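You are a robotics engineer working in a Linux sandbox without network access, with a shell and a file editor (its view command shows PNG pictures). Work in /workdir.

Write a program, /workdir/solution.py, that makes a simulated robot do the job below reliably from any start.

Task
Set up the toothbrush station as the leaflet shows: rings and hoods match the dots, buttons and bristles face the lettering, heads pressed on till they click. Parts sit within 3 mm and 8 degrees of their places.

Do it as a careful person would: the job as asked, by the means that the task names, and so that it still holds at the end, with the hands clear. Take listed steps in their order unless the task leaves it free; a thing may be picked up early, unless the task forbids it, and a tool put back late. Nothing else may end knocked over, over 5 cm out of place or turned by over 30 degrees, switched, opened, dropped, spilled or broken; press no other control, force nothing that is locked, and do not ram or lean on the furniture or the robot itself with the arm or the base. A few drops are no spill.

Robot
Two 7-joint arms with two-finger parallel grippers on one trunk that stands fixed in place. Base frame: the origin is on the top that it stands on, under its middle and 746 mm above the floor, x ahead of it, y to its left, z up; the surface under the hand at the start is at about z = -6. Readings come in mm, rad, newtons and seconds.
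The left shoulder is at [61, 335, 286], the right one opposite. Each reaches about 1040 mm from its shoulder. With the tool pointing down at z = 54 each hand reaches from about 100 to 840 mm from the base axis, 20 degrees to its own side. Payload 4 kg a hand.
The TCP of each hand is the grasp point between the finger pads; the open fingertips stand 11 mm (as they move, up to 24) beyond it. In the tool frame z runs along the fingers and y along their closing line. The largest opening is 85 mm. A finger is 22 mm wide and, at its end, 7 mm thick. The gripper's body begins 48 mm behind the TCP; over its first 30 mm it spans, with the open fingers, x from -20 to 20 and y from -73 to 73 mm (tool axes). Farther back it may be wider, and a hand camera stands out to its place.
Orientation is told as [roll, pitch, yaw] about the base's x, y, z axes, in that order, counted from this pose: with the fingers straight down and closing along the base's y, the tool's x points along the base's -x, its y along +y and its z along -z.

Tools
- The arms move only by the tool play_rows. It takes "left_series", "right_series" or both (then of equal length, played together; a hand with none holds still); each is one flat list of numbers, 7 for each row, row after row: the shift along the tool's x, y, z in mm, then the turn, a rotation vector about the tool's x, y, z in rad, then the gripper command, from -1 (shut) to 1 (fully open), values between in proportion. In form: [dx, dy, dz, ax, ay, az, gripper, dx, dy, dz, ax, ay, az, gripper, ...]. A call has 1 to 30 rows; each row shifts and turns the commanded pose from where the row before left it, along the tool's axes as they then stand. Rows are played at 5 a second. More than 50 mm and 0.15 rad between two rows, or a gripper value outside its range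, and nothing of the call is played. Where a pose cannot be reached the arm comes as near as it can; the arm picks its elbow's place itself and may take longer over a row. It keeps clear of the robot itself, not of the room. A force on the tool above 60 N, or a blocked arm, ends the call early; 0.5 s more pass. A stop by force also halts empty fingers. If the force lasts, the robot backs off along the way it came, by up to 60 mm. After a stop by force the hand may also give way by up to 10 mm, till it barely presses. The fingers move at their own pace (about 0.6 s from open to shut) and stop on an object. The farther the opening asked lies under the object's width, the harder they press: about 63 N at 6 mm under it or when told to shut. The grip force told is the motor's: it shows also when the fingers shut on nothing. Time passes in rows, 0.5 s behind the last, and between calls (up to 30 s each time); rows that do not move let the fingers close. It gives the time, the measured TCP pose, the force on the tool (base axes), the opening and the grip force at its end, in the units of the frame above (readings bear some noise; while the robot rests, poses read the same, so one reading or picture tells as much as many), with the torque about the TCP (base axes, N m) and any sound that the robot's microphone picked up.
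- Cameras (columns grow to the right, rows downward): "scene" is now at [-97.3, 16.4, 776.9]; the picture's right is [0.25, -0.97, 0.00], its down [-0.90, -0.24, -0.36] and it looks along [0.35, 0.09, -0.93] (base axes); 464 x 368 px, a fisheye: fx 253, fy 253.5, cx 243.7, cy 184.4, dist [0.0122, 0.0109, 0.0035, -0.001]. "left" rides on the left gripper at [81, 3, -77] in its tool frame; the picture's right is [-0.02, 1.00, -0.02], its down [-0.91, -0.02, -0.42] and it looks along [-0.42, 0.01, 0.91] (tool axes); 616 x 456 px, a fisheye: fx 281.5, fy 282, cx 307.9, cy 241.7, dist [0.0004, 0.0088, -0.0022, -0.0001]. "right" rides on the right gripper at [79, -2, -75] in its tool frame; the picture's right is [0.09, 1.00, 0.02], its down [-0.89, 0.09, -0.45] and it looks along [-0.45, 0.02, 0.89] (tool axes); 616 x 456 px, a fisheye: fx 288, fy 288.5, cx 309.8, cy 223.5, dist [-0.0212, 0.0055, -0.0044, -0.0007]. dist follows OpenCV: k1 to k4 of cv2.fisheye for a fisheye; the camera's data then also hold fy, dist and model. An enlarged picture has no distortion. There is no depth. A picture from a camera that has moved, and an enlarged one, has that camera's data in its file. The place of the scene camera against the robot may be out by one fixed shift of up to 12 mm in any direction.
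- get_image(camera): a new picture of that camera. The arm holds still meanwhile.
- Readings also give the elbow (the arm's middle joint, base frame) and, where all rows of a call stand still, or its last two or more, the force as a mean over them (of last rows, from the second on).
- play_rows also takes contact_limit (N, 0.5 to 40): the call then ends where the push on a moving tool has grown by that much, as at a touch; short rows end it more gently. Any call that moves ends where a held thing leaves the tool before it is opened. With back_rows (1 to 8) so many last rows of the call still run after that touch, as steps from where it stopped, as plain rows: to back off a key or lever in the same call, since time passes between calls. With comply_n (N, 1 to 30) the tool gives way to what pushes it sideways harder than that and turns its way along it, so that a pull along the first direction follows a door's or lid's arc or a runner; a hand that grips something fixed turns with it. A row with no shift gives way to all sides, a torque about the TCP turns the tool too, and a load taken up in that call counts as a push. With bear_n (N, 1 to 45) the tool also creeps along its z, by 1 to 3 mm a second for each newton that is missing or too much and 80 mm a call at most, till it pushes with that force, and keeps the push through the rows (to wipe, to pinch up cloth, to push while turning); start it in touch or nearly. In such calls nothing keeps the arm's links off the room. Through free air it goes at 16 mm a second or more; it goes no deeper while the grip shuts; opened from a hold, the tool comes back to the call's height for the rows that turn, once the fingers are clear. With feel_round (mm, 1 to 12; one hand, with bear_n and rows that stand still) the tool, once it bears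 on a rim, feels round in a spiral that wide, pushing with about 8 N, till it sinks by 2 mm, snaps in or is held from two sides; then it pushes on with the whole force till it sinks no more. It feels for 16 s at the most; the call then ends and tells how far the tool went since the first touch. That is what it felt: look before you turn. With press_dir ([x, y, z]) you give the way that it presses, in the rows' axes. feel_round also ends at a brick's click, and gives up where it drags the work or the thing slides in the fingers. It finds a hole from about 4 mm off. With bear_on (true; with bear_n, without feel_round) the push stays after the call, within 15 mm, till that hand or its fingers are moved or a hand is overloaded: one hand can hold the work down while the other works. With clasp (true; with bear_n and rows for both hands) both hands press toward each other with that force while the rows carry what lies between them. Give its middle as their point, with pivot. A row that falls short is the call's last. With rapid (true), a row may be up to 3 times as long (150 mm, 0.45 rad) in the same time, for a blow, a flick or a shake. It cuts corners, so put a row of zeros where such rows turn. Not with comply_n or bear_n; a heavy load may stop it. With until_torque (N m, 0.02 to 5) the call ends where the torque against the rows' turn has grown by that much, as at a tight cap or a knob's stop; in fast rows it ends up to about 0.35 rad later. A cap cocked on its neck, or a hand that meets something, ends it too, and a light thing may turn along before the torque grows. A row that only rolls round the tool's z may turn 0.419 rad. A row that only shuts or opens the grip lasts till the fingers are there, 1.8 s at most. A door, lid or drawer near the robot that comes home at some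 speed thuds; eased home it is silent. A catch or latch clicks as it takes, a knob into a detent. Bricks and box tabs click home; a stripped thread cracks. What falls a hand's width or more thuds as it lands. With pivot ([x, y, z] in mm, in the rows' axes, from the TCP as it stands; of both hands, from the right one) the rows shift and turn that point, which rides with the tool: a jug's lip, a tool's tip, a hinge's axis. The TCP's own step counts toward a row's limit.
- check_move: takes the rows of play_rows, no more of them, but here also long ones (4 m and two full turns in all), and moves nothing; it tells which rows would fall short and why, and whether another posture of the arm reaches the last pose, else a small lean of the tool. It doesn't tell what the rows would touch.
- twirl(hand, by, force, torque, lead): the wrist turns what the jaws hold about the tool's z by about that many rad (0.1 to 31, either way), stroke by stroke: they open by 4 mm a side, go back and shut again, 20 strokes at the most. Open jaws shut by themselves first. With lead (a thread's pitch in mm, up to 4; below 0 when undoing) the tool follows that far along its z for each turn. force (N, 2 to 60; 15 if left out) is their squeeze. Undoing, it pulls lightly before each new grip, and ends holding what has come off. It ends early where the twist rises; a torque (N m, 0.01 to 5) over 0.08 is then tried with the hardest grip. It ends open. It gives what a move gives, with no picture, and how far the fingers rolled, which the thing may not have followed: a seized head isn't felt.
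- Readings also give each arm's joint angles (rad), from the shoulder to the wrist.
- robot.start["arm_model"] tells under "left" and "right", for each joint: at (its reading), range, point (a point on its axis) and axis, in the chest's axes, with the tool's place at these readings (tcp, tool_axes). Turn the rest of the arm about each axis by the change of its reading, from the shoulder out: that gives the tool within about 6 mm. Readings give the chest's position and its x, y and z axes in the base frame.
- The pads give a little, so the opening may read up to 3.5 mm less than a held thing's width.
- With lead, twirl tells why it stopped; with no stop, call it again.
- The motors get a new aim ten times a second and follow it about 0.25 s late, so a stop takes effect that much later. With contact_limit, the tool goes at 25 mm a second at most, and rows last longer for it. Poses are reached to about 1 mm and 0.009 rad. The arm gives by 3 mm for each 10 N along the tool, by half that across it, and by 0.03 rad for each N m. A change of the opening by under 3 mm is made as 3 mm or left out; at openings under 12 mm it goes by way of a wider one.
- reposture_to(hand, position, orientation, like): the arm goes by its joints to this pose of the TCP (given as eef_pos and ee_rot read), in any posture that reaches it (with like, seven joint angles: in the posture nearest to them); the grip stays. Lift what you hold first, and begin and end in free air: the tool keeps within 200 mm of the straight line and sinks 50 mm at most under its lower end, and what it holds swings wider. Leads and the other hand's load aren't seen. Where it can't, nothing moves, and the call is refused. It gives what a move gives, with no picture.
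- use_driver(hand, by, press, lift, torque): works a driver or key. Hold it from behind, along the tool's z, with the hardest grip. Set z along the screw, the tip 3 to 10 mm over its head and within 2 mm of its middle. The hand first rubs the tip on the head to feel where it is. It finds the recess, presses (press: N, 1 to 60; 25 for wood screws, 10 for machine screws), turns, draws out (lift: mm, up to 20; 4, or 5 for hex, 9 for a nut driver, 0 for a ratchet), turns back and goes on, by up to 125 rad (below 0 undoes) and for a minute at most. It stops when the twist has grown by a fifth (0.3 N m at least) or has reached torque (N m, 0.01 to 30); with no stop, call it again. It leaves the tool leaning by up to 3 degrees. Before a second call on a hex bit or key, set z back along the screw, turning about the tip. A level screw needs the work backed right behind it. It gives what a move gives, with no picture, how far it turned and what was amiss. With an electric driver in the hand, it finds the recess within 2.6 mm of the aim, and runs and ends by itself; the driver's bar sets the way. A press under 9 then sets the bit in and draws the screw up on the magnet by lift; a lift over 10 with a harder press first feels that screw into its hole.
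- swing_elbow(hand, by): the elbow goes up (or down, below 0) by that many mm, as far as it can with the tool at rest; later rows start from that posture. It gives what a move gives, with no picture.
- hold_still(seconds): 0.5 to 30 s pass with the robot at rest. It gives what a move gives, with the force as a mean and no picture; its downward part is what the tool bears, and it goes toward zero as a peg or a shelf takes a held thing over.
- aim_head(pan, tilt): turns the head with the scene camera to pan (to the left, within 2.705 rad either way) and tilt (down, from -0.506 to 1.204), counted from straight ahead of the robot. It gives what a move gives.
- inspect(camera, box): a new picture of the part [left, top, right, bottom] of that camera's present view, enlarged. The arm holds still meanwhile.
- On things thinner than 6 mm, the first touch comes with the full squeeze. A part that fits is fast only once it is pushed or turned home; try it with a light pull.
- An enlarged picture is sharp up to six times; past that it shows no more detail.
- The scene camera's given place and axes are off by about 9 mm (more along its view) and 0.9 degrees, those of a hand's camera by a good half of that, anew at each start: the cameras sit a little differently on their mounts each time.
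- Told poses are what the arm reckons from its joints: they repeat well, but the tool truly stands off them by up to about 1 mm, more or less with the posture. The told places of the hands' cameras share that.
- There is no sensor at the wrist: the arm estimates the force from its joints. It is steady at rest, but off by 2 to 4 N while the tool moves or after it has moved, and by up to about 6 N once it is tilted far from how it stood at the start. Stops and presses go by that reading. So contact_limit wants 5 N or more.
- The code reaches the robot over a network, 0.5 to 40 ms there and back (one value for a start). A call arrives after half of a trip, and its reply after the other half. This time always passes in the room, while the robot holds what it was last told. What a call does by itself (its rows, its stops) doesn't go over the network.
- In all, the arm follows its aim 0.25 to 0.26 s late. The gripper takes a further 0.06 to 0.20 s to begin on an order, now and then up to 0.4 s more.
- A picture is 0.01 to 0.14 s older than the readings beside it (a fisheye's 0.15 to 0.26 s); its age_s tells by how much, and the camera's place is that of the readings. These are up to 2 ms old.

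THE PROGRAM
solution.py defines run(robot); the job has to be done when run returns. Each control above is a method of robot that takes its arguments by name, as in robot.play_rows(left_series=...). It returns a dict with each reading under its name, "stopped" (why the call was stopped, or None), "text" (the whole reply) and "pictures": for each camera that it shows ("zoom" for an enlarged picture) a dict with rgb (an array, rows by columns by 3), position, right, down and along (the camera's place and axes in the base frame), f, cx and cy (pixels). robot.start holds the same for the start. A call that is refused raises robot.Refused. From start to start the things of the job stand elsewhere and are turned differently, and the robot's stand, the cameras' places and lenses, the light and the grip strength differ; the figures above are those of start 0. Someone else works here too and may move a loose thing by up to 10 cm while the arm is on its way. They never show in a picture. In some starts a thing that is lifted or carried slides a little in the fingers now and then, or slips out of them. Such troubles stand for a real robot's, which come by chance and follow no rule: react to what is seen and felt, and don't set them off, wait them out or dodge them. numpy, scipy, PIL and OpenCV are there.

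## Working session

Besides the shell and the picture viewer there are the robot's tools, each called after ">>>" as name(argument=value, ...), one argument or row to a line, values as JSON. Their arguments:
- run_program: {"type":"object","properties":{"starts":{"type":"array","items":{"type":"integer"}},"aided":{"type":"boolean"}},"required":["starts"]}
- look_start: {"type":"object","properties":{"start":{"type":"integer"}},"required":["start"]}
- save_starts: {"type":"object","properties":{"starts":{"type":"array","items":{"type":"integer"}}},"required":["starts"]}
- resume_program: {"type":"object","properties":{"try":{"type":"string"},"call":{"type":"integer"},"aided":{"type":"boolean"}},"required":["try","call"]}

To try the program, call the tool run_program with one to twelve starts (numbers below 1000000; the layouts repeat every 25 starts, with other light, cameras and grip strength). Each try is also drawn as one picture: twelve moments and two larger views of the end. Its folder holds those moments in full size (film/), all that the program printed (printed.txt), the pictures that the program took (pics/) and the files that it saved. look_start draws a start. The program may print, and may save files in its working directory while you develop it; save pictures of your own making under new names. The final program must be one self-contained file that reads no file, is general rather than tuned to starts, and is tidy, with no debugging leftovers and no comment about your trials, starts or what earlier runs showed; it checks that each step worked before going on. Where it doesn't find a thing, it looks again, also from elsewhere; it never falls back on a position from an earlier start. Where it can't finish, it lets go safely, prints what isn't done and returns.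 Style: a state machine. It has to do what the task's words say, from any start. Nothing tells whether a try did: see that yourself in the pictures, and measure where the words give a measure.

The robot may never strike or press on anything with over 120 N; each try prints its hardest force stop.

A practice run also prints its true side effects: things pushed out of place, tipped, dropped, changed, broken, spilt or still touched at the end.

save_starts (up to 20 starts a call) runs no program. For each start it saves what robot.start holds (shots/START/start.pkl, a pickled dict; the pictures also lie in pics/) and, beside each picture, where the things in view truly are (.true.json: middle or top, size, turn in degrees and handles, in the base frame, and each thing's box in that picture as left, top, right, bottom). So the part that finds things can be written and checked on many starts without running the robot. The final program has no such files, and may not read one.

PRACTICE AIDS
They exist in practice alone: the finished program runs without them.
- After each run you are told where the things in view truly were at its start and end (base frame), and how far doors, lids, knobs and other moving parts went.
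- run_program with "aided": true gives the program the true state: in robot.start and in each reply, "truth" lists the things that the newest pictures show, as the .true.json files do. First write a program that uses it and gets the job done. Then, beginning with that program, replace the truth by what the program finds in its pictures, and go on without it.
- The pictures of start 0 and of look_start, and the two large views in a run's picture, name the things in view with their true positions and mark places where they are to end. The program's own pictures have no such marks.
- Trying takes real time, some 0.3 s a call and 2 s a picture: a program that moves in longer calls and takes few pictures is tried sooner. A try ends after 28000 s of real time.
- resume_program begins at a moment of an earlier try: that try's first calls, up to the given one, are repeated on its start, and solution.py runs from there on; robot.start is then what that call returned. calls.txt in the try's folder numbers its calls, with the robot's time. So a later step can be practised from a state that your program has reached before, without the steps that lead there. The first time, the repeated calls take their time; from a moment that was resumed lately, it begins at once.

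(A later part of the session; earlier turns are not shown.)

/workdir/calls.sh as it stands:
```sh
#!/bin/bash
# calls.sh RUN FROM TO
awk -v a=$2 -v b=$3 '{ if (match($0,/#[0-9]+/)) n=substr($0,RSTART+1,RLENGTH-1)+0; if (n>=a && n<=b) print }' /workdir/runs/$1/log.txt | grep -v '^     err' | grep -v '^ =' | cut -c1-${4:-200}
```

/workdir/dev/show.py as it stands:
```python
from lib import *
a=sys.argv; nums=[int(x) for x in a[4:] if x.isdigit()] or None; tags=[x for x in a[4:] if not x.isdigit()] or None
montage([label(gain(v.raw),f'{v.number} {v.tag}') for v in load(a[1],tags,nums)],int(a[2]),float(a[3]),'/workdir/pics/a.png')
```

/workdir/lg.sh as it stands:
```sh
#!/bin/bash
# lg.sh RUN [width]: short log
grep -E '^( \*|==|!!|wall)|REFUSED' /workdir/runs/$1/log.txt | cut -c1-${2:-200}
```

>>> run_program(
  starts=[25,26,27,29,30,31],
  aided=true,
)

```text
start 25: the program ran to its end; ended at 1409 s after 827 calls; force stops 0; side effects: none; picture: runs/025_start25/film.png
truly, at the start (base frame, mm): toothbrush handle middle [209.0, 358.0, 83.0], turned -160.0 degrees; red ring middle [340.0, -335.0, 9.0], turned -38.0 degrees; red hood middle [236.0, -459.0, 9.0], turned 20.0 degrees; toothbrush handle middle [197.0, 301.0, 83.0], turned -134.0 degrees; yellow ring middle [325.0, -243.0, -1.0], turned -124.0 degrees; yellow hood middle [392.0, -116.0, 9.0], turned -3.0 degrees; toothbrush handle middle [185.0, 245.0, 83.0], turned 80.0 degrees; green ring middle [553.0, -370.0, -1.0], turned 92.0 degrees; green hood middle [377.0, -485.0, 19.0], turned 141.0 degrees; toothbrush handle middle [173.0, 189.0, 83.0], turned 46.0 degrees; blue ring middle [174.0, -69.0, -1.0], turned -101.0 degrees; blue hood middle [148.0, -384.0, 9.0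], turned 66.0 degrees; rinsing beaker middle [390.0, 494.0, 35.0], turned 147.0 degrees; rinsing beaker middle [364.0, 268.0, 35.0], turned -56.0 degrees; floss tray middle [20.0, -139.0, 12.0], turned 104.0 degrees; sand timer middle [437.0, 9.0, 31.0], turned -126.0 degrees
truly, at the end (base frame, mm): toothbrush handle middle [321.0, -37.0, 90.0], turned -96.0 degrees; red ring middle [340.0, -335.0, 9.0], turned -38.0 degrees; red hood middle [236.0, -459.0, 9.0], turned 20.0 degrees; toothbrush handle middle [207.0, 300.0, 83.0], turned -119.0 degrees; yellow ring middle [324.0, 14.0, 143.0], turned -94.0 degrees; yellow hood middle [319.0, 15.0, 216.0], turned 87.0 degrees; toothbrush handle middle [324.0, 14.0, 90.0], turned -91.0 degrees; green ring middle [322.0, -37.0, 143.0], turned 149.0 degrees; green hood middle [377.0, -485.0, 19.0], turned 141.0 degrees; toothbrush handle middle [319.0, -89.0, 90.0], turned -96.0 degrees; blue ring middle [319.0, -88.0, 143.0], turned -135.0 degrees; blue hood middle [313.0, -88.0, 216.0], turned -94.0 degrees; rinsing beaker middle [303.0, 129.0, 47.0], turned 71.0 degrees; rinsing beaker middle [287.0, -147.0, 47.0], turned -105.0 degrees; floss tray middle [258.0, 23.0, 24.0], turned 87.0 degrees; sand timer middle [253.0, -82.0, 44.0], turned -113.0 degrees
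Not in place: handle, red ring, head, green hood, red hood

start 26: the program ran to its end; ended at 1301 s after 846 calls; force stops 2, the hardest at 85 N; side effects: none; picture: runs/025_start26/film.png
truly, at the start (base frame, mm): toothbrush handle middle [320.0, 260.0, 85.0], turned 82.0 degrees; red ring middle [362.0, -560.0, 2.0], turned -165.0 degrees; red hood middle [388.0, -364.0, 12.0], turned 164.0 degrees; toothbrush handle middle [312.0, 204.0, 85.0], turned 28.0 degrees; yellow hood middle [151.0, -524.0, 23.0], turned -131.0 degrees; toothbrush handle middle [305.0, 148.0, 85.0], turned -5.0 degrees; green ring middle [56.0, -476.0, 2.0], turned 131.0 degrees; green hood middle [389.0, -228.0, 12.0], turned -145.0 degrees; toothbrush handle middle [297.0, 92.0, 85.0], turned 82.0 degrees; blue ring middle [394.0, -425.0, 2.0], turned -150.0 degrees; blue hood middle [199.0, -358.0, 12.0], turned 49.0 degrees; rinsing beaker middle [437.0, 271.0, 37.0], turned -148.0 degrees; rinsing beaker middle [390.0, 73.0, 37.0], turned -105.0 degrees; floss tray middle [409.0, -485.0, 15.0], turned -158.0 degrees; sand timer middle [411.0, 176.0, 34.0], turned -159.0 degrees; brush head middle [277.0, -417.0, 47.0], turned -78.0 degrees
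truly, at the end (base frame, mm): toothbrush handle middle [300.0, -185.0, 91.0], turned -97.0 degrees; red ring middle [316.0, -85.0, 143.0], turned -129.0 degrees; red hood middle [312.0, -85.0, 215.0], turned -99.0 degrees; toothbrush handle middle [309.0, -135.0, 91.0], turned -95.0 degrees; yellow ring middle [309.0, -135.0, 143.0], turned -81.0 degrees; yellow hood middle [304.0, -134.0, 214.0], turned -98.0 degrees; toothbrush handle middle [294.0, -234.0, 91.0], turned -99.0 degrees; green ring middle [300.0, -185.0, 143.0], turned -78.0 degrees; green hood middle [296.0, -184.0, 214.0], turned -98.0 degrees; toothbrush handle middle [316.0, -85.0, 91.0], turned -98.0 degrees; blue ring middle [294.0, -234.0, 143.0], turned -99.0 degrees; blue hood middle [289.0, -233.0, 214.0], turned 82.0 degrees; rinsing beaker middle [297.0, -21.0, 49.0], turned 159.0 degrees; rinsing beaker middle [258.0, -290.0, 49.0], turned -143.0 degrees; floss tray middle [246.0, -119.0, 27.0], turned -99.0 degrees; sand timer middle [230.0, -221.0, 46.0], turned 148.0 degrees
The toothbrush station is set up.

start 27: the program ran to its end; ended at 1542 s after 987 calls; force stops 0; side effects: none; picture: runs/025_start27/film.png
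truly, at the start (base frame, mm): toothbrush handle middle [305.0, 289.0, 74.0], turned 81.0 degrees; red ring middle [331.0, -489.0, -6.0], turned -156.0 degrees; red hood middle [203.0, -540.0, 4.0], turned 17.0 degrees; toothbrush handle middle [294.0, 236.0, 74.0], turned 137.0 degrees; yellow ring middle [411.0, -443.0, -6.0], turned 136.0 degrees; yellow hood middle [74.0, -473.0, 4.0], turned -148.0 degrees; toothbrush handle middle [282.0, 183.0, 74.0], turned -90.0 degrees; green ring middle [194.0, -445.0, 4.0], turned 46.0 degrees; green hood middle [188.0, -486.0, 14.0], turned 91.0 degrees; toothbrush handle middle [271.0, 130.0, 74.0], turned -153.0 degrees; blue ring middle [361.0, -181.0, -6.0], turned -76.0 degrees; blue hood middle [355.0, -272.0, 4.0], turned -108.0 degrees; rinsing beaker middle [431.0, 212.0, 28.0], turned 45.0 degrees; rinsing beaker middle [402.0, 94.0, 28.0], turned 86.0 degrees; floss tray middle [334.0, -403.0, 7.0], turned -109.0 degrees; sand timer middle [115.0, 122.0, 25.0], turned 36.0 degrees
truly, at the end (base frame, mm): toothbrush handle middle [300.0, -67.0, 80.0], turned -102.0 degrees; red ring middle [331.0, -489.0, -6.0], turned -156.0 degrees; red hood middle [203.0, -540.0, 4.0], turned 17.0 degrees; toothbrush handle middle [442.0, 219.0, 68.0], turned -62.0 degrees; yellow ring middle [301.0, -67.0, 130.0], turned -147.0 degrees; yellow hood middle [296.0, -66.0, 199.0], turned 78.0 degrees; toothbrush handle middle [280.0, -162.0, 80.0], turned -102.0 degrees; green ring middle [290.0, -115.0, 130.0], turned -132.0 degrees; green hood middle [286.0, -113.0, 199.0], turned -102.0 degrees; toothbrush handle middle [290.0, -115.0, 80.0], turned -99.0 degrees; blue ring middle [280.0, -162.0, 130.0], turned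 -73.0 degrees; blue hood middle [276.0, -161.0, 199.0], turned -102.0 degrees; rinsing beaker middle [241.0, -213.0, 40.0], turned -9.0 degrees; rinsing beaker middle [294.0, 44.0, 40.0], turned 52.0 degrees; floss tray middle [238.0, -49.0, 18.0], turned 78.0 degrees; sand timer middle [219.0, -147.0, 37.0], turned 9.0 degrees
Not in place: handle, red ring, head, red hood

start 29: the program ran to its end; ended at 1112 s after 729 calls; force stops 0; side effects: none; picture: runs/025_start29/film.png
truly, at the start (base frame, mm): toothbrush handle middle [98.0, 222.0, 77.0], turned 8.0 degrees; red ring middle [336.0, -242.0, 9.0], turned -92.0 degrees; red hood middle [238.0, -189.0, 9.0], turned 84.0 degrees; toothbrush handle middle [106.0, 169.0, 77.0], turned 79.0 degrees; yellow ring middle [551.0, -448.0, -1.0], turned 106.0 degrees; yellow hood middle [291.0, -500.0, 9.0], turned 144.0 degrees; toothbrush handle middle [115.0, 116.0, 77.0], turned 109.0 degrees; green ring middle [605.0, -335.0, -1.0], turned -129.0 degrees; green hood middle [204.0, -11.0, 9.0], turned -19.0 degrees; toothbrush handle middle [123.0, 63.0, 78.0], turned -49.0 degrees; blue ring middle [200.0, -365.0, -1.0], turned 138.0 degrees; blue hood middle [385.0, -507.0, 9.0], turned 37.0 degrees; rinsing beaker middle [205.0, 350.0, 32.0], turned -82.0 degrees; rinsing beaker middle [298.0, 319.0, 32.0], turned 3.0 degrees; floss tray middle [508.0, -284.0, 11.0], turned -12.0 degrees; sand timer middle [418.0, -61.0, 29.0], turned -75.0 degrees
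truly, at the end (base frame, mm): toothbrush handle middle [322.0, 44.0, 83.0], turned -77.0 degrees; red ring middle [336.0, -242.0, 9.0], turned -92.0 degrees; red hood middle [238.0, -189.0, 9.0], turned 84.0 degrees; toothbrush handle middle [232.0, -20.0, 72.0], turned 8.0 degrees; yellow ring middle [331.0, -2.0, 133.0], turned 176.0 degrees; yellow hood middle [291.0, -500.0, 9.0], turned 144.0 degrees; toothbrush handle middle [331.0, -3.0, 83.0], turned -80.0 degrees; green ring middle [232.0, -21.0, 121.0], turned 15.0 degrees; green hood middle [204.0, -11.0, 9.0], turned -19.0 degrees; toothbrush handle middle [349.0, -96.0, 83.0], turned -80.0 degrees; blue ring middle [349.0, -96.0, 133.0], turned 59.0 degrees; blue hood middle [344.0, -96.0, 201.0], turned 101.0 degrees; rinsing beaker middle [284.0, 96.0, 44.0], turned 125.0 degrees; rinsing beaker middle [333.0, -157.0, 44.0], turned 13.0 degrees; floss tray middle [270.0, -9.0, 23.0], turned 100.0 degrees; sand timer middle [288.0, -105.0, 41.0], turned -65.0 degrees
Not in place: red ring, head, head, head, green hood, yellow hood, red hood

start 30: the program ran to its end; ended at 2177 s after 1314 calls; force stops 2, the hardest at 65 N; side effects: none; picture: runs/025_start30/film.png
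truly, at the start (base frame, mm): toothbrush handle middle [261.0, 445.0, 76.0], turned 113.0 degrees; red ring middle [430.0, -172.0, -1.0], turned 175.0 degrees; red hood middle [301.0, -441.0, 18.0], turned -30.0 degrees; toothbrush handle middle [268.0, 393.0, 76.0], turned 128.0 degrees; yellow ring middle [303.0, -228.0, 8.0], turned -179.0 degrees; yellow hood middle [212.0, -359.0, 8.0], turned -1.0 degrees; toothbrush handle middle [275.0, 340.0, 76.0], turned 82.0 degrees; green ring middle [191.0, -268.0, -1.0], turned -49.0 degrees; green hood middle [205.0, -457.0, 8.0], turned 105.0 degrees; toothbrush handle middle [282.0, 288.0, 76.0], turned -170.0 degrees; blue ring middle [377.0, -227.0, 8.0], turned -78.0 degrees; blue hood middle [223.0, -244.0, 4.0], turned 153.0 degrees; rinsing beaker middle [433.0, 489.0, 31.0], turned 42.0 degrees; rinsing beaker middle [338.0, 422.0, 31.0], turned -20.0 degrees; floss tray middle [505.0, -220.0, 11.0], turned -101.0 degrees; sand timer middle [179.0, -16.0, 29.0], turned 127.0 degrees
truly, at the end (base frame, mm): toothbrush handle middle [264.0, -44.0, 82.0], turned -102.0 degrees; red ring middle [290.0, 97.0, 131.0], turned -165.0 degrees; red hood middle [301.0, -441.0, 18.0], turned -30.0 degrees; toothbrush handle middle [290.0, 96.0, 82.0], turned -102.0 degrees; yellow ring middle [282.0, 51.0, 131.0], turned -143.0 degrees; yellow hood middle [212.0, -359.0, 8.0], turned -1.0 degrees; toothbrush handle middle [422.0, -122.0, 8.0], turned -123.0 degrees; green ring middle [463.0, -149.0, 8.0], turned -123.0 degrees; green hood middle [205.0, -457.0, 8.0], turned 105.0 degrees; toothbrush handle middle [282.0, 50.0, 82.0], turned -99.0 degrees; blue ring middle [121.0, 160.0, -1.0], turned -18.0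 degrees; blue hood middle [223.0, -244.0, 4.0], turned 153.0 degrees; rinsing beaker middle [275.0, 157.0, 43.0], turned -24.0 degrees; rinsing beaker middle [226.0, -94.0, 43.0], turned -119.0 degrees; floss tray middle [222.0, 65.0, 22.0], turned -101.0 degrees; sand timer middle [203.0, -29.0, 40.0], turned 102.0 degrees
Not in place: blue ring, head, head, head, head, blue hood, green hood, yellow hood, red hood

start 31: the program ran to its end; ended at 946 s after 625 calls; force stops 0; side effects: none; picture: runs/025_start31/film.png
truly, at the start (base frame, mm): toothbrush handle middle [221.0, 325.0, 82.0], turned -79.0 degrees; red hood middle [126.0, -112.0, 14.0], turned 24.0 degrees; toothbrush handle middle [202.0, 275.0, 82.0], turned -103.0 degrees; yellow ring middle [370.0, -305.0, 4.0], turned 172.0 degrees; yellow hood middle [124.0, -232.0, 14.0], turned 63.0 degrees; toothbrush handle middle [182.0, 226.0, 82.0], turned -119.0 degrees; green ring middle [104.0, -60.0, 4.0], turned 80.0 degrees; green hood middle [236.0, -517.0, 14.0], turned -2.0 degrees; toothbrush handle middle [163.0, 176.0, 82.0], turned 12.0 degrees; blue ring middle [151.0, -278.0, 14.0], turned 43.0 degrees; blue hood middle [326.0, -388.0, 14.0], turned 70.0 degrees; rinsing beaker middle [387.0, 133.0, 37.0], turned -67.0 degrees; rinsing beaker middle [482.0, 333.0, 37.0], turned -174.0 degrees; floss tray middle [386.0, -81.0, 16.0], turned 95.0 degrees; sand timer middle [393.0, 218.0, 34.0], turned -68.0 degrees; brush head middle [265.0, -328.0, 47.0], turned -80.0 degrees
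truly, at the end (base frame, mm): toothbrush handle middle [317.0, -2.0, 88.0], turned -97.0 degrees; red ring middle [316.0, -2.0, 137.0], turned -91.0 degrees; red hood middle [192.0, -92.0, 14.0], turned 22.0 degrees; toothbrush handle middle [310.0, -49.0, 88.0], turned -99.0 degrees; yellow ring middle [401.0, -341.0, 4.0], turned 107.0 degrees; toothbrush handle middle [301.0, -97.0, 88.0], turned -102.0 degrees; green ring middle [302.0, -97.0, 137.0], turned 88.0 degrees; green hood middle [236.0, -517.0, 14.0], turned -2.0 degrees; toothbrush handle middle [293.0, -144.0, 88.0], turned -102.0 degrees; blue ring middle [151.0, -278.0, 14.0], turned 43.0 degrees; blue hood middle [326.0, -388.0, 14.0], turned 70.0 degrees; rinsing beaker middle [258.0, -194.0, 48.0], turned -107.0 degrees; rinsing beaker middle [300.0, 58.0, 48.0], turned 131.0 degrees; floss tray middle [249.0, -35.0, 27.0], turned 81.0 degrees; sand timer middle [233.0, -130.0, 45.0], turned -123.0 degrees; brush head middle [315.0, -2.0, 178.0], turned -99.0 degrees
Not in place: blue ring, yellow ring, head, head, blue hood, green hood, yellow hood, red hood
```

```bash
cd /workdir; ./lg.sh 025_start31 170 | grep -vE 'track .* True|inspect .* OK' | sed -n '1,200p' | awk '/ring/{f=1} f'
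```

```text
== #344 green ring  left cost 5.2 tilt 0.00 0.00 w 20.3 34 grasp [ 0.    0.   26.16] (102.8 -59.2 -1.1 | 0.0° lean 0.0°) cpu 1.1
 * aim green ring foot [-0.16  0.17 -0.32] rot [-0.1  -0.81 -0.  ] [0.92 0.92]  TRUTH-err [-0.8  1.6 -0.8] -0.0° tilt 0 goal [-0.33 -0.1   0.18]
 * insert green ring [ 0.48  0.03 -0.08] RELEASE clicks 0
== #363 red ring  left cost 7.4 tilt 0.50 0.50 w 20.3 34 grasp [ 6.3  0.  26.8] (32.3 -237.7 -1.0 | 0.0° lean 0.0°) cpu 1.3
!! approach -> SEARCH #365 red ring ['red hood']
== #379 red ring  left cost 7.4 tilt 0.50 0.50 w 20.3 34 grasp [ 6.3  0.  26.8] (32.3 -237.7 -1.0 | 0.0° lean 0.0°) cpu 1.2
 * aim red ring foot [-0.35 -0.04  0.01] rot [-0.02 -0.48  0.02] [0.88 0.84]  TRUTH-err [ 1.6 -1.8  0.1] 0.0° tilt 0 goal [ 1.72 -2.16  0.06]
 * insert red ring [0.32 0.7  0.37] RELEASE clicks 0
== #398 yellow hood DETOUR !! left cost 4.2 tilt 0.25 0.25 w 21.4 35 grasp [ 3.24 -0.   28.85] (123.4 -230.9 -0.7 | 61.8° lean 0.0°) cpu 1.1
 * aim yellow hood foot [-0.73 -0.21 -0.16] rot [ 0.11 -0.07 -0.09] [0.89 0.46]  TRUTH-err [-0.7 -2.6  0.1] 0.2° tilt 0 goal [0. 0. 0.]
 * insert yellow hood [0.37 0.12 1.15] RELEASE clicks 0
== #415 yellow ring DETOUR !! right cost 1.5 tilt 0.00 0.00 w 20.3 34 grasp [ 0.    0.   26.16] (369.2 -305.1 -0.9 | 0.0° lean 0.0°) cpu 0.8
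 * aim yellow ring foot [-0.24 -0.42 -0.04] rot [ 0.   -1.26  0.  ] [0.92 0.69]  TRUTH-err [-0.   0.3 -1.5] -0.0° tilt 0 goal [0. 0. 0.]
 * insert yellow ring [ 0.75 -0.3  -0.03] RELEASE clicks 0
== #434 yellow ring DETOUR !! right cost 1.5 tilt 0.00 0.00 w 20.3 34 grasp [-0.    0.   26.16] (441.1 -440.4 -1.0 | -30.0° lean 0.0°) cpu 0.5
 * aim yellow ring foot [-0.07 -0.29  0.02] rot [ 0.05 -1.02  0.  ] [0.93 0.46]  TRUTH-err [-0.7  0.2 -1.5] -0.0° tilt 0 goal [0. 0. 0.]
 * insert yellow ring [ 0.59 -0.56 -0.79] RELEASE clicks 0
== #450 yellow ring DETOUR !! right cost 1.6 tilt 0.00 0.00 w 20.3 34 grasp [-0.01 -0.   26.16] (400.7 -340.5 -1.0 | -0.0° lean 0.0°) cpu 0.7
 * aim yellow ring foot [-0.24 -0.55  0.05] rot [ 0.14 -1.   -0.  ] [0.94 0.29]  TRUTH-err [ 0.2  1.1 -1. ] -0.0° tilt 0 goal [0. 0. 0.]
 * insert yellow ring [-0.15 -0.74  0.01] RELEASE clicks 0
== #466 yellow ring DETOUR !! right cost 1.6 tilt 0.00 0.00 w 20.3 34 grasp [-0.01  0.   26.16] (440.2 -440.5 -1.0 | -0.0° lean 0.0°) cpu 0.5
 * aim yellow ring foot [-0.29 -0.32 -0.  ] rot [ 0.04 -1.1  -0.  ] [0.93 0.49]  TRUTH-err [-0.1  0.5 -0.9] -0.0° tilt 0 goal [0. 0. 0.]
 * insert yellow ring [ 0.29 -0.93 -0.46] RELEASE clicks 0
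== #482 yellow ring DETOUR !! right cost 1.6 tilt 0.00 0.00 w 20.3 34 grasp [-0.01 -0.   26.16] (400.5 -340.7 -1.0 | -0.0° lean 0.0°) cpu 0.7
 * aim yellow ring foot [-0.01 -0.66  0.07] rot [ 0.13 -0.83  0.  ] [0.94 0.25]  TRUTH-err [-0.7  0.9 -1.1] -0.0° tilt 0 goal [0. 0. 0.]
 * insert yellow ring [ 0.33 -1.03 -0.41] RELEASE clicks 0
== #498 yellow ring DETOUR !! right cost 1.6 tilt 0.00 0.00 w 20.3 34 grasp [-0.01  0.   26.16] (440.3 -441.4 -1.0 | -0.0° lean 0.0°) cpu 0.5
 * aim yellow ring foot [ 0.16 -0.42  0.08] rot [ 0.09 -0.82 -0.  ] [0.93 0.47]  TRUTH-err [-0.3  0.7 -1.2] -0.0° tilt 0 goal [0. 0. 0.]
 * insert yellow ring [ 0.56 -0.46 -0.47] RELEASE clicks 0
== #514 yellow ring DETOUR !! right cost 1.5 tilt 0.00 0.00 w 20.3 34 grasp [-0.01  0.   26.16] (400.6 -340.6 -1.0 | -0.0° lean 0.0°) cpu 0.7
 * aim yellow ring foot [ 0.08 -0.65  0.07] rot [ 0.13 -0.98 -0.  ] [0.94 0.27]  TRUTH-err [-0.1  1.  -1.5] -0.0° tilt 0 goal [0. 0. 0.]
 * insert yellow ring [ 0.7  -0.75 -0.8 ] RELEASE clicks 0
== #530 yellow ring DETOUR !! right cost 1.6 tilt 0.00 0.00 w 20.3 34 grasp [-0.01 -0.   26.16] (440.4 -440.7 -1.0 | -0.0° lean 0.0°) cpu 0.5
 * aim yellow ring foot [-0.27 -0.55  0.04] rot [ 0.07 -1.06 -0.  ] [0.94 0.49]  TRUTH-err [-0.3  0.6 -1.1] -0.0° tilt 0 goal [0. 0. 0.]
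 * insert yellow ring [ 0.81 -0.82 -0.59] RELEASE clicks 0
== #556 head  right cost 4.2 tilt 0.25 0.25 w 10.9 25 grasp [ 0.    3.29 72.73] (269.7 -441.6 9.3 | -99.6° lean 0.0°) cpu 0.4
 * aim head foot [-0.12 -0.58 -0.01] rot [ 0.01  0.24 -0.19] [0.86 0.93]  goal [ 0.24 -0.44  0.16]
 * insert head [ 0.28  0.12 13.43] AIM clicks 0
!! insert -> AIM #570 head []
 * aim head foot [-0.13  0.01  0.11] rot [-0.11 -0.06 -0.3 ] [0.89 0.94]  goal [ 0.99 -0.1   0.16]
 * insert head [0.58 0.53 7.46] PRESS clicks 0
 * press head [ 0.68 -0.37 -0.74] RELEASE clicks 1
== #586 head  right cost 4.4 tilt 0.25 0.25 w 10.9 25 grasp [-0.    3.29 72.73] (266.1 -327.1 9.3 | -80.0° lean 0.0°) cpu 0.2
 * aim head foot [-0.15 -0.23 -0.04] rot [-0.41  0.33  0.26] [0.9  0.83]  goal [ 0.72 -0.33 -0.04]
 * insert head [ 0.1   0.77 12.6 ] AIM clicks 0
!! insert -> AIM #599 head []
 * aim head foot [ 0.38 -0.13 -0.04] rot [-0.05  0.32 -0.03] [0.92 0.78]  goal [ 1.09  0.15 -0.03]
 * insert head [0.04 0.89 7.57] PRESS clicks 0
 * press head [0.04 0.49 0.37] RELEASE clicks 1
wall 830.6777312755585 cpu 80.049132904
```

```bash
cd /workdir && ./lg.sh 025_start25 170 | grep -vE 'track .* True|inspect .* OK' | awk '/handle/{f=1} f' | cut -c1-160 | head -120
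```

```text
== #201 handle  right cost 2.8 tilt 0.00 0.00 w 29.9 44 grasp [  0.     0.   120.73] (172.1 189.7 0.6 | 44.9° lean 0.0°) cpu 1.1
 * aim handle foot [-0.29  0.67  3.17] rot [-0.3   0.29 -0.  ] [0.82 0.84]  TRUTH-err [ 0.   0.6 -0.1] -0.1° tilt 0 goal [0.41 0.43 0.05]
 * insert handle [-0.52  0.12 -0.27] RELEASE clicks 0
== #227 handle  left cost 4.3 tilt 0.50 0.50 w 29.9 44 grasp [ -6.04   0.   119.19] (208.6 356.9 1.1 | -156.3° lean 0.0°) cpu 0.4
 * aim handle foot [0. 0. 0.] rot [0. 0. 0.] [0.59 0.77]  TRUTH-err [-0.   0.3 -9.5] -14.2° tilt 1 goal [-0.27  0.04 -0.19]
 * insert handle [-0.19 -0.36 -8.6 ] AIM clicks 0
!! insert -> AIM #258 handle []
 * aim handle foot [0. 0. 0.] rot [0. 0. 0.] [0.56 0.67]  TRUTH-err [-0.6  0.6 -9.7] -14.2° tilt 0 goal [-0.29 -0.06 -0.21]
 * insert handle [-0.37 -0.56 -7.58] AIM clicks 0
!! insert -> AIM #262 handle []
 * aim handle foot [0. 0. 0.] rot [0. 0. 0.] [0.55 0.64]  TRUTH-err [-0.1 -0.3 -9.3] -13.2° tilt 0 goal [-0.21  1.61 -0.25]
 * insert handle [ 0.35 -1.53 -8.84] AIM clicks 0
!! insert -> AIM #266 handle []
 * aim handle foot [0. 0. 0.] rot [0. 0. 0.] [0.55 0.66]  TRUTH-err [-0.3  0.3 -9.1] -13.3° tilt 1 goal [-0.78 -0.98 -0.24]
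 * insert handle [ 0.22 -1.24 13.45] AIM clicks 0
!! insert -> AIM #270 handle []
 * aim handle foot [0. 0. 0.] rot [0. 0. 0.] [0.55 0.6 ]  TRUTH-err [ 0.  -0.2 -8.9] -13.2° tilt 1 goal [-0.09  3.72 -0.24]
 * insert handle [ 0.23 -1.94 -4.55] RELEASE clicks 0
== #277 handle  left cost 4.6 tilt 0.50 0.50 w 29.9 44 grasp [ -6.04  -0.   119.19] (196.4 301.2 1.4 | -132.0° lean 0.0°) cpu 0.3
!! approach -> SEARCH #281 handle ['handle']
== #289 handle  left cost 4.7 tilt 0.50 0.50 w 29.9 44 grasp [ -6.04   0.   119.19] (184.2 245.6 0.7 | 81.7° lean 0.0°) cpu 0.3
 * track handle False [0. 0. 0.] 0.0° [0.26 0.52] 
 * track handle False [0. 0. 0.] 0.0° [0.22 0.5 ] 
!! approach -> SEARCH #295 handle ['handle']
== #302 handle  left cost 4.3 tilt 0.50 0.50 w 29.9 44 grasp [ -6.04   0.   119.19] (207.4 242.2 1.0 | 101.2° lean 0.0°) cpu 0.3
 * aim handle foot [0. 0. 0.] rot [0. 0. 0.] [0.58 0.7 ]  TRUTH-err [ 0.  -0.1 -5.7] 7.7° tilt 0 goal [-0.49  0.48 -0.14]
 * insert handle [-0.14 -0.28 -5.51] RELEASE clicks 0
== #329 handle  left cost 6.0 tilt 0.50 0.50 w 29.0 43 grasp [ -6.07   0.   133.66] (206.5 300.1 1.1 | -115.5° lean 0.0°) cpu 0.2
!! approach -> SEARCH #333 handle ['red ring']
== #351 handle  left cost 6.0 tilt 0.50 0.50 w 29.0 43 grasp [ -6.07   0.   133.66] (206.5 300.1 1.1 | -115.5° lean 0.0°) cpu 0.2
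!! approach -> SEARCH #356 handle ['red ring']
== #374 handle  left cost 6.0 tilt 0.50 0.50 w 29.0 43 grasp [ -6.07   0.   133.66] (206.5 300.1 1.1 | -115.5° lean 0.0°) cpu 0.2
!! approach -> SEARCH #379 handle ['red ring']
== #397 handle  left cost 6.0 tilt 0.50 0.50 w 29.0 43 grasp [ -6.07   0.   133.66] (206.5 300.1 1.1 | -115.5° lean 0.0°) cpu 0.2
!! approach -> SEARCH #402 handle ['red ring']
== #420 handle  left cost 6.0 tilt 0.50 0.50 w 29.0 43 grasp [ -6.07   0.   133.66] (206.5 300.1 1.1 | -115.5° lean 0.0°) cpu 0.2
!! approach -> SEARCH #425 handle ['red ring']
== #443 handle  left cost 6.0 tilt 0.50 0.50 w 29.0 43 grasp [ -6.07   0.   133.66] (206.5 300.1 1.1 | -115.5° lean 0.0°) cpu 0.2
!! approach -> SEARCH #448 handle ['red ring']
== #466 handle  left cost 6.0 tilt 0.50 0.50 w 29.0 43 grasp [ -6.07   0.   133.66] (206.5 300.1 1.1 | -115.5° lean 0.0°) cpu 0.2
!! approach -> SEARCH #471 handle ['red ring']
== #489 handle  left cost 6.0 tilt 0.50 0.50 w 29.0 43 grasp [ -6.07   0.   133.66] (206.5 300.1 1.1 | -115.5° lean 0.0°) cpu 0.2
!! approach -> SEARCH #494 handle ['red ring']
 * inspect handle BAD !! [ 1.07 -0.04  0.13] 3.7° lean 1.0° [0.79 0.83]  TRUTH-err [ 0.7 -0.2 -0.3] 3.6° tilt 0
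 * inspect handle BAD !! [1.28 0.2  0.48] 5.8° lean 0.6° [0.76 0.92]  TRUTH-err [-0.2  0.5  0.1] -5.4° tilt 0
 * inspect handle BAD !! [0.87 0.72 0.18] -4.0° lean 0.7° [0.77 0.93]  TRUTH-err [ 0.2  0.4 -0.2] 3.8° tilt 0
== #519 handle  right cost 1.7 tilt 0.02 0.00 w 29.9 44 grasp [  0.     0.   120.73] (321.1 -88.2 6.8 | -89.4° lean 1.0°) cpu 0.0
 * insert handle [ 0.62 -0.1   0.13] RELEASE clicks 0
== #533 handle  right cost 1.8 tilt 0.01 0.00 w 29.9 44 grasp [  0.     0.   120.73] (323.7 -36.6 7.2 | -87.4° lean 0.6°) cpu 0.1
 * insert handle [0.31 0.19 0.12] RELEASE clicks 0
== #545 handle  left cost 1.9 tilt 0.01 0.00 w 29.9 44 grasp [ -0.    -0.   120.73] (326.2 15.2 6.9 | -97.2° lean 0.7°) cpu 0.1
 * insert handle [-0.19 -0.09  0.05] RELEASE clicks 0
 * inspect handle BAD !! [ 0.49 -0.13  0.3 ] -6.9° lean 0.6° [0.76 0.95]  TRUTH-err [ 0.1  0.7 -0.1] -3.0° tilt 0
 * inspect handle BAD !! [0.97 0.62 0.21] 7.6° lean 0.3° [0.74 0.9 ]  TRUTH-err [ 0.5  0.9 -0.2] 2.4° tilt 0
 * inspect handle BAD !! [0.88 0.33 0.21] -6.5° lean 0.5° [0.78 0.85]  TRUTH-err [ 0.2  1.  -0.2] -2.6° tilt 0
== #566 handle  right cost 1.7 tilt 0.01 0.00 w 29.9 44 grasp [ -0.     0.   120.73] (319.9 -88.5 7.0 | -100.0° lean 0.6°) cpu 0.0
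 * insert handle [ 0.25 -0.07  0.26] RELEASE clicks 0
== #581 handle  right cost 1.8 tilt 0.01 0.00 w 29.9 44 grasp [ -0.    -0.   120.73] (322.9 -36.3 6.9 | -85.6° lean 0.3°) cpu 0.1
 * insert handle [ 0.6   0.12 -0.02] RELEASE clicks 0
== #593 handle  left cost 1.9 tilt 0.01 0.00 w 29.9 44 grasp [  0.     0.   120.73] (325.9 15.0 6.9 | -99.6° lean 0.5°) cpu 0.1
 * insert handle [0.18 0.   0.15] RELEASE clicks 0
 * inspect handle BAD !! [0.91 0.11 0.47] 6.4° lean 0.9° [0.78 0.89]  TRUTH-err [0.6 1.  0.1] 3.3° tilt 0
== #614 handle  right cost 1.7 tilt 0.01 0.00 w 29.9 44 grasp [  0.    -0.   120.73] (320.8 -88.0 7.2 | -86.7° lean 0.9°) cpu 0.0
 * insert handle [0.74 0.04 0.13] RELEASE clicks 0
== #636 blue ring  right cost 4.8 tilt 0.00 0.00 w 22.0 36 grasp [ 0.    0.   26.08] (173.4 -68.2 -5.6 | 0.0° lean 0.0°) cpu 0.8
 * aim blue ring foot [-0.14  0.17  0.09] rot [ 0.02 -1.06 -0.  ] [0.89 0.67]  TRUTH-err [-0.5 -0.3 -0.1] -0.0° tilt 0 goal [-0.49 -0.15  0.  ]
 * insert blue ring [ 0.06  0.17 -0.28] RELEASE clicks 0
== #655 green ring  right cost 5.1 tilt 0.00 0.00 w 22.0 36 grasp [ 0.    0.   26.08] (552.5 -369.4 -5.9 | 0.0° lean 0.0°) cpu 0.4
 * aim green ring foot [ 0.04 -0.09 -0.03] rot [-0.07 -1.13  0.  ] [0.93 0.65]  TRUTH-err [-0.5  0.1 -0.7] -0.0° tilt 0 goal [-0.09  0.01  0.42]
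 * insert green ring [ 0.46  0.2  -0.85] RELEASE clicks 0
== #671 yellow ring  right cost 5.3 tilt 0.00 0.00 w 22.0 36 grasp [ 0.    0.   26.08] (324.6 -242.1 -5.7 | 0.0° lean 0.0°) cpu 0.7
 * aim yellow ring foot [ 0.44 -0.01  0.18] rot [-0.01 -0.91 -0.  ] [0.9  0.61]  TRUTH-err [ 0.1  0.1 -0.1] 0.0° tilt 0 goal [ 0.27 -0.3   0.41]
 * insert yellow ring [ 0.43 -0.04 -0.81] RELEASE clicks 0
== #695 head  right cost 2.9 tilt 0.00 0.00 w 11.8 19 grasp [ 0.    0.   78.18] (417.0 -434.7 4.0 | -56.3° lean 0.0°) cpu 0.2
 * aim head foot [0.93 0.06 0.12] rot [-0.33  0.62  0.41] [0.8  0.93]  goal [-0.6  -0.15  0.08]
 * insert head [0.25 0.46 6.97] PRESS clicks 0
 * press head [ 0.55  0.56 -0.73] RELEASE clicks 1
== #720 head  right cost 2.0 tilt 0.00 0.00 w 11.8 26 grasp [ 0.    0.   78.18] (394.0 -398.9 4.0 | -79.1° lean 0.0°) cpu 0.0
 * aim head foot [ 0.38 -0.25 -0.1 ] rot [-0.24  1.02  0.39] [0.82 0.91]  goal [-0.71  0.17  0.5 ]
 * insert head [0.06 0.56 6.67] PRESS clicks 0
 * press head [-0.04 -0.14 -0.43] RELEASE clicks 1
== #747 head  right cost 6.4 tilt 0.00 0.00 w 16.0 30 grasp [ 0.   -4.38 78.14] (389.6 -291.2 4.1 | -84.6° lean 0.0°) cpu 0.2
 * aim head foot [-0.02  0.47 -0.06] rot [-0.06  0.28 -0.2 ] [0.79 0.93]  goal [-0.07 -0.59  0.53]
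 * insert head [-0.47  1.02  5.79] PRESS clicks 0
 * press head [-0.97 -0.18 -1.11] RELEASE clicks 1
!! verify -> INSPECT #772 head []
== #780 blue hood  right cost 4.8 tilt 0.65 0.65 w 19.9 34 grasp [ 0.    7.97 27.99] (147.3 -383.7 -5.5 | 67.4° lean 0.0°) cpu 0.1
 * aim blue hood foot [-0.15  0.12  0.06] rot [ 0.05  0.35 -0.13] [0.9  0.61]  TRUTH-err [ 1.6  0.  -0.2] 0.8° tilt 0 goal [-0.43 -0.24 -0.45]
 * insert blue hood [ 0.39  0.54 -0.2 ] RELEASE clicks 0
== #799 yellow hood  right cost 5.2 tilt 0.25 0.25 w 23.2 37 grasp [ 3.22  0.   30.13] (390.7 -115.8 -5.7 | -1.8° lean 0.0°) cpu 0.2
 * aim yellow hood foot [-0.86 -0.38 -0.06] rot [ 0.21 -0.19 -0.25] [0.88 0.67]  TRUTH-err [-0.7 -1.5 -0.6] -0.0° tilt 0 goal [-0.87 -0.01 -0.7 ]
 * insert yellow hood [-0.12  0.31 -0.38] RELEASE clicks 0
wall 1066.4306292533875 cpu 81.611252817
```

```bash
cd /workdir && ./lg.sh 025_start27 170 | grep -vE 'track .* True|inspect .* OK' | awk '/handle/{f=1} f' | cut -c1-150 | grep -vE 'ring|hood' | head -90
```

```text
== #183 handle  left cost 2.0 tilt 0.00 0.00 w 28.1 42 grasp [  0.     0.   114.51] (282.0 183.1 -3.7 | -91.3° lean 0.0°) cpu 1.0
 * aim handle foot [-1.76  1.15 -0.9 ] rot [-0.65  1.02 -0.  ] [0.81 0.87]  TRUTH-err [ 0.4  2.2 -3.2] -0.6° tilt 1 goal [ 0.27 -0.06 -0.05]
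 * insert handle [-0.58  0.15 -2.47] RELEASE clicks 0
== #209 handle  left cost 2.1 tilt 0.00 0.00 w 28.1 42 grasp [  0.     0.   114.51] (270.9 130.0 -3.6 | -156.9° lean 0.0°) cpu 0.2
 * aim handle foot [-0.77 -0.09 -0.43] rot [-0.08  1.15 -0.  ] [0.63 0.87]  TRUTH-err [ 1.1  2.1 -5.6] -6.9° tilt 1 goal [ 0.39 -0.22 -0.07]
 * insert handle [ 0.59  0.89 -5.31] RELEASE clicks 0
== #236 handle  left cost 2.7 tilt 0.00 0.00 w 28.1 42 grasp [  0.     0.   114.51] (304.2 289.1 -4.0 | 81.4° lean 0.0°) cpu 0.2
 * aim handle foot [-0.08 -0.51  0.16] rot [0.33 0.26 0.  ] [0.83 0.81]  TRUTH-err [-0.4  0.8 -0.5] 0.5° tilt 1 goal [ 0.31  0.05 -0.08]
 * insert handle [-0.06 -0.02  0.01] RELEASE clicks 0
== #266 handle  left cost 2.9 tilt 0.00 0.00 w 28.1 42 grasp [  0.     0.   114.51] (293.0 236.3 -4.0 | 140.5° lean 0.0°) cpu 0.1
 * aim handle foot [ 0.94  0.16 -0.36] rot [-0.14  1.81  0.  ] [0.67 0.49]  TRUTH-err [-0.1 -1.6 -5.7] 10.1° tilt 0 goal [-0.43  0.02  0.  ]
 * insert handle [-0.18  0.32 41.81] AIM clicks 0
!! insert -> AIM #304 handle []
 * aim handle foot [ 1.03 -0.08  2.74] rot [0.24 2.08 0.01] [0.69 0.57]  TRUTH-err [-0.3 -3.6 -9. ] 10.4° tilt 1 goal [ 0.05  0.55 -0.09]
 * insert handle [ 0.77 -0.1  38.78] AIM clicks 0
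!! insert -> AIM #308 handle []
 * aim handle foot [-0.91 -0.81 -0.02] rot [ 0.17 -0.21  0.  ] [0.68 0.53]  TRUTH-err [-1.5 -3.8 -8.7] 10.3° tilt 3 goal [0.22 1.41 0.04]
 * insert handle [-0.24 -0.93 41.9 ] AIM clicks 0
!! insert -> AIM #312 handle []
 * aim handle foot [-11.37   1.15  -0.9 ] rot [-0.74 -5.88  0.06] [0.72 0.78]  TRUTH-err [-2.  -6.1 -7.1] 9.2° tilt 8 goal [-0.07 -0.92 -0.05]
 * insert handle [-0.27 -0.47 43.6 ] AIM clicks 0
!! insert -> AIM #316 handle []
 * aim handle foot [ 0.68  0.14 -0.26] rot [-0.    0.37  0.  ] [0.71 0.81]  TRUTH-err [-0.8 -5.8 -7.8] 8.2° tilt 2 goal [ 0.9   3.09 -0.01]
 * insert handle [ 0.08 -1.08 43.78] AIM clicks 0
!! insert -> AIM #320 handle []
 * aim handle foot [ 0.53 -0.36 -0.26] rot [0.13 0.32 0.  ] [0.71 0.81]  TRUTH-err [-1.4 -5.5 -7.6] 8.2° tilt 2 goal [-0.6  -2.75 -0.02]
 * insert handle [ 0.15 -0.64 44.1 ] CARRY clicks 0
 * aim handle foot [ 1.15 -0.43  0.07] rot [ 0.51  0.41 -0.  ] [0.75 0.67]  TRUTH-err [ 2.4 -4.7 -7.7] 9.0° tilt 2 goal [130.8  400.02 -11.63]
 * insert handle [-0.96 -0.48 -6.98] RELEASE clicks 0
== #332 handle  left cost 1.8 tilt 0.00 0.00 w 28.1 42 grasp [ -0.     0.   114.51] (437.7 380.6 -10.0 | -60.0° lean 0.1°) cpu 0.0
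 * aim handle foot [ 0.94 -1.39 -0.06] rot [0.86 0.85 0.  ] [0.84 0.72]  TRUTH-err [-0.3 -0.2 -0.3] 8.3° tilt 1 goal [ 0.34 -0.28 -0.07]
 * insert handle [-0.6  -0.9  51.13] AIM clicks 0
!! insert -> AIM #345 handle []
 * aim handle foot [-0.68  0.37  0.08] rot [-0.15 -0.12  0.  ] [0.84 0.76]  TRUTH-err [-0.2  1.  -1.3] 8.3° tilt 1 goal [ 0.2  -0.03 -0.03]
 * insert handle [-0.65 -1.2  51.03] AIM clicks 0
!! insert -> AIM #349 handle []
 * aim handle foot [-0.19  0.12  0.17] rot [-0.07 -0.22  0.  ] [0.84 0.77]  TRUTH-err [ 0.2  0.6 -1.1] 8.3° tilt 1 goal [-0.03 -1.52 -0.03]
 * insert handle [ 0.16 -1.07 50.75] AIM clicks 0
!! insert -> AIM #353 handle []
 * aim handle foot [-1.36  0.98  0.12] rot [-0.33 -0.71 -0.  ] [0.82 0.75]  TRUTH-err [-0.4  0.3 -0.9] 8.3° tilt 1 goal [ 0.45  1.45 -0.03]
 * insert handle [ 0.06 -1.45 50.54] AIM clicks 0
!! insert -> AIM #357 handle []
 * aim handle foot [-1.64  0.83  0.1 ] rot [-0.51 -0.85  0.  ] [0.84 0.8 ]  TRUTH-err [-0.4  1.6 -0.9] 8.3° tilt 2 goal [-0.56 -2.73 -0.09]
 * insert handle [ 0.36 -0.97 50.57] AIM clicks 0
!! insert -> AIM #361 handle []
 * aim handle foot [-0.88  0.1   0.01] rot [-0.24 -0.42 -0.  ] [0.86 0.79]  TRUTH-err [-0.1  0.9 -1.5] 8.3° tilt 1 goal [ 0.57  2.79 -0.04]
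 * insert handle [-0.1  -0.34 50.38] CARRY clicks 0
 * aim handle foot [-2.17  0.41  0.02] rot [-0.48 -1.38  0.  ] [0.8  0.67]  TRUTH-err [-0.4  1.2 -1.5] 8.1° tilt 2 goal [130.8  240.02 -11.63]
 * insert handle [ 0.18 -0.55 -1.23] RELEASE clicks 0
== #375 handle  left cost 1.8 tilt 0.00 0.00 w 28.1 42 grasp [ -0.     0.   114.51] (439.7 219.4 -10.0 | -60.0° lean 0.2°) cpu 0.0
 * aim handle foot [ 0.32 -1.45 -0.12] rot [0.84 0.75 0.  ] [0.84 0.76]  TRUTH-err [ 0.5  0.6 -0.7] 8.3° tilt 1 goal [ 0.44  0.16 -0.05]
 * insert handle [ 0.27 -1.64 51.  ] AIM clicks 0
!! insert -> AIM #388 handle []
 * aim handle foot [-1.6   1.81  0.15] rot [-1.02 -0.99  0.  ] [0.83 0.74]  TRUTH-err [-0.   0.3 -1.1] 7.3° tilt 2 goal [ 0.3   0.03 -0.04]
 * insert handle [-0.14 -1.71 50.84] AIM clicks 0
!! insert -> AIM #392 handle []
 * aim handle foot [0.23 0.19 0.06] rot [-0.04 -0.01  0.  ] [0.83 0.76]  TRUTH-err [-0.4  0.6 -0.5] 7.3° tilt 1 goal [-0.21 -1.52 -0.07]
 * insert handle [-0.09 -1.98 50.6 ] AIM clicks 0
!! insert -> AIM #396 handle []
 * aim handle foot [-0.74  0.3   0.07] rot [-0.19 -0.42 -0.  ] [0.85 0.78]  TRUTH-err [ 0.2  0.7 -0.8] 7.3° tilt 1 goal [ 0.66  1.29 -0.06]
 * insert handle [ 0.21 -0.11 50.51] AIM clicks 0
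!! insert -> AIM #400 handle []
 * aim handle foot [-2.63  1.02 -0.06] rot [-0.67 -1.22  0.  ] [0.84 0.75]  TRUTH-err [ 0.2  1.  -1.3] 7.3° tilt 2 goal [-0.2  -2.91 -0.05]
 * insert handle [ 0.91  0.21 50.18] AIM clicks 0
!! insert -> AIM #404 handle []
 * aim handle foot [-0.13  0.    0.01] rot [-0.06 -0.14 -0.  ] [0.86 0.72]  TRUTH-err [ 0.2  0.8 -1. ] 7.3° tilt 1 goal [ 1.1   3.14 -0.08]
 * insert handle [ 0.29  0.49 50.59] CARRY clicks 0
 * aim handle foot [-1.2   0.56 -0.1 ] rot [-0.34 -0.73 -0.  ] [0.81 0.67]  TRUTH-err [-0.4  1.2 -1.2] 7.8° tilt 1 goal [130.8  240.02 -11.63]
 * insert handle [ 0.65  0.21 -1.04] RELEASE clicks 0
== #416 handle  left cost 1.8 tilt 0.00 0.00 w 28.1 42 grasp [  0.     0.   114.51] (440.3 219.6 -10.0 | -60.0° lean 0.2°) cpu 0.0
 * aim handle foot [0.43 0.66 0.03] rot [-0.29  0.54  0.  ] [0.84 0.76]  TRUTH-err [-0.7  0.7 -0.2] 7.3° tilt 0 goal [ 0.22 -0.04 -0.03]
 * insert handle [ 0.9   0.73 51.02] AIM clicks 0
!! insert -> AIM #429 handle []
 * aim handle foot [-0.33  0.07  0.09] rot [-0.12 -0.03 -0.  ] [0.84 0.75]  TRUTH-err [-0.4  0.2 -1.1] 7.3° tilt 1 goal [ 0.27 -0.06 -0.07]
 * insert handle [ 1.56  0.88 50.87] AIM clicks 0
!! insert -> AIM #433 handle []
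 * aim handle foot [-0.56  0.03  0.16] rot [-0.12 -0.39 -0.  ] [0.85 0.76]  TRUTH-err [ 0.4  0.6 -0.3] 7.3° tilt 1 goal [-0.04 -1.57 -0.08]
 * insert handle [ 0.53 -0.25 50.81] AIM clicks 0
!! insert -> AIM #437 handle []
 * aim handle foot [-0.28  0.    0.12] rot [-0.09 -0.23  0.  ] [0.86 0.73]  TRUTH-err [ 0.1  0.5 -0.2] 7.3° tilt 1 goal [ 0.83  1.4  -0.07]
 * insert handle [ 0.41  0.36 50.89] AIM clicks 0
!! insert -> AIM #441 handle []
 * aim handle foot [-0.84  0.67  0.08] rot [-0.17 -0.32 -0.  ] [0.86 0.74]  TRUTH-err [-0.   0.4 -0.7] 7.3° tilt 1 goal [-0.29 -2.91 -0.07]
 * insert handle [ 0.15 -0.77 50.59] AIM clicks 0
!! insert -> AIM #445 handle []
 * aim handle foot [-0.04  0.09  0.09] rot [ 0.05 -0.05 -0.  ] [0.87 0.77]  TRUTH-err [-0.3  0.7 -0.7] 7.3° tilt 1 goal [ 1.02  2.81 -0.07]
 * insert handle [-0.06 -0.1  50.5 ] CARRY clicks 0
 * aim handle foot [-1.37 -0.07 -0.  ] rot [-0.21 -0.55 -0.  ] [0.8  0.67]  TRUTH-err [-0.6  0.9 -1.3] 7.0° tilt 1 goal [130.8  240.02 -11.63]
 * insert handle [-0.81  0.01 -0.85] RELEASE clicks 0
== #457 handle  left cost 1.8 tilt 0.00 0.00 w 28.1 42 grasp [ -0.     0.   114.51] (438.4 219.9 -10.0 | -60.0° lean 0.1°) cpu 0.0
```

```bash
cd /workdir && ./calls.sh 025_start27 340 346; python dev/show.py 025_start27 2 0.8 343 347; ls runs/025_start27/film
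```

```text
   #340 601.8 play 4  l [437.7, 380.1, 135.3] [0.003, -0.007, 2.094] F [-2.2, -0.5, -2.2] Tz -0.16 o 28.4 34.2 q [-0.3, 0.4, -0.2, 2.0, 0.1, 0.8, 1.0]  
>> CARRY #340
   #341 605.8 play 17  l [309.0, -20.3, 294.8] [0.002, 0.005, 1.372] F [-2.0, -1.5, -0.8] Tz -0.18 o 28.4 34.0 q [0.5, 0.4, -0.6, 1.5, 0.2, 1.3, 0.6]  
>> AIM #341
   #342 607.7 play 7  l [308.8, -19.9, 202.7] [0.0, 0.0, 1.367] F [-0.6, -0.8, -0.6] Tz 0.04 o 28.4 34.6 q [0.6, 0.5, -0.5, 1.7, 0.3, 1.1, 0.6]  
   look #343 AIM handle
 * aim handle foot [ 0.94 -1.39 -0.06] rot [0.86 0.85 0.  ] [0.84 0.72]  TRUTH-err [-0.3 -0.2 -0.3] 8.3° tilt 1 goal [ 0.34 -0.28 -0.07]
>> INSERT #343
   #344 608.9 play 1  l [309.0, -21.3, 202.6] [0.012, -0.018, 1.366] F [-2.6, 0.0, 0.1] Tz 0.12 o 28.4 34.3 q [0.6, 0.5, -0.5, 1.7, 0.3, 1.1, 0.6]  
   #345 611.2 play 20 {'contact_limit': 8} l [309.5, -21.6, 167.8] [0.012, -0.016, 1.366] F [-0.2, -0.2, -0.6] Tz -0.12 o 28.4 34.3 q [0.6, 0.5, -0.5, 1.7, 0.3, 1.0, 0.5] stopped in row 9 (left hand):
 * insert handle [-0.6  -0.9  51.13] AIM clicks 0
!! insert -> AIM #345 handle []
>> AIM #345
   #346 612.6 play 4  l [309.3, -21.0, 202.8] [0.012, -0.016, 1.366] F [0.1, -0.1, -1.2] Tz -0.14 o 28.4 34.3 q [0.6, 0.5, -0.5, 1.7, 0.3, 1.1, 0.6]  
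00_0s.png
01_51s.png
02_110s.png
03_185s.png
04_265s.png
05_366s.png
06_558s.png
07_777s.png
08_957s.png
09_1118s.png
10_1379s.png
11_1542s.png
```

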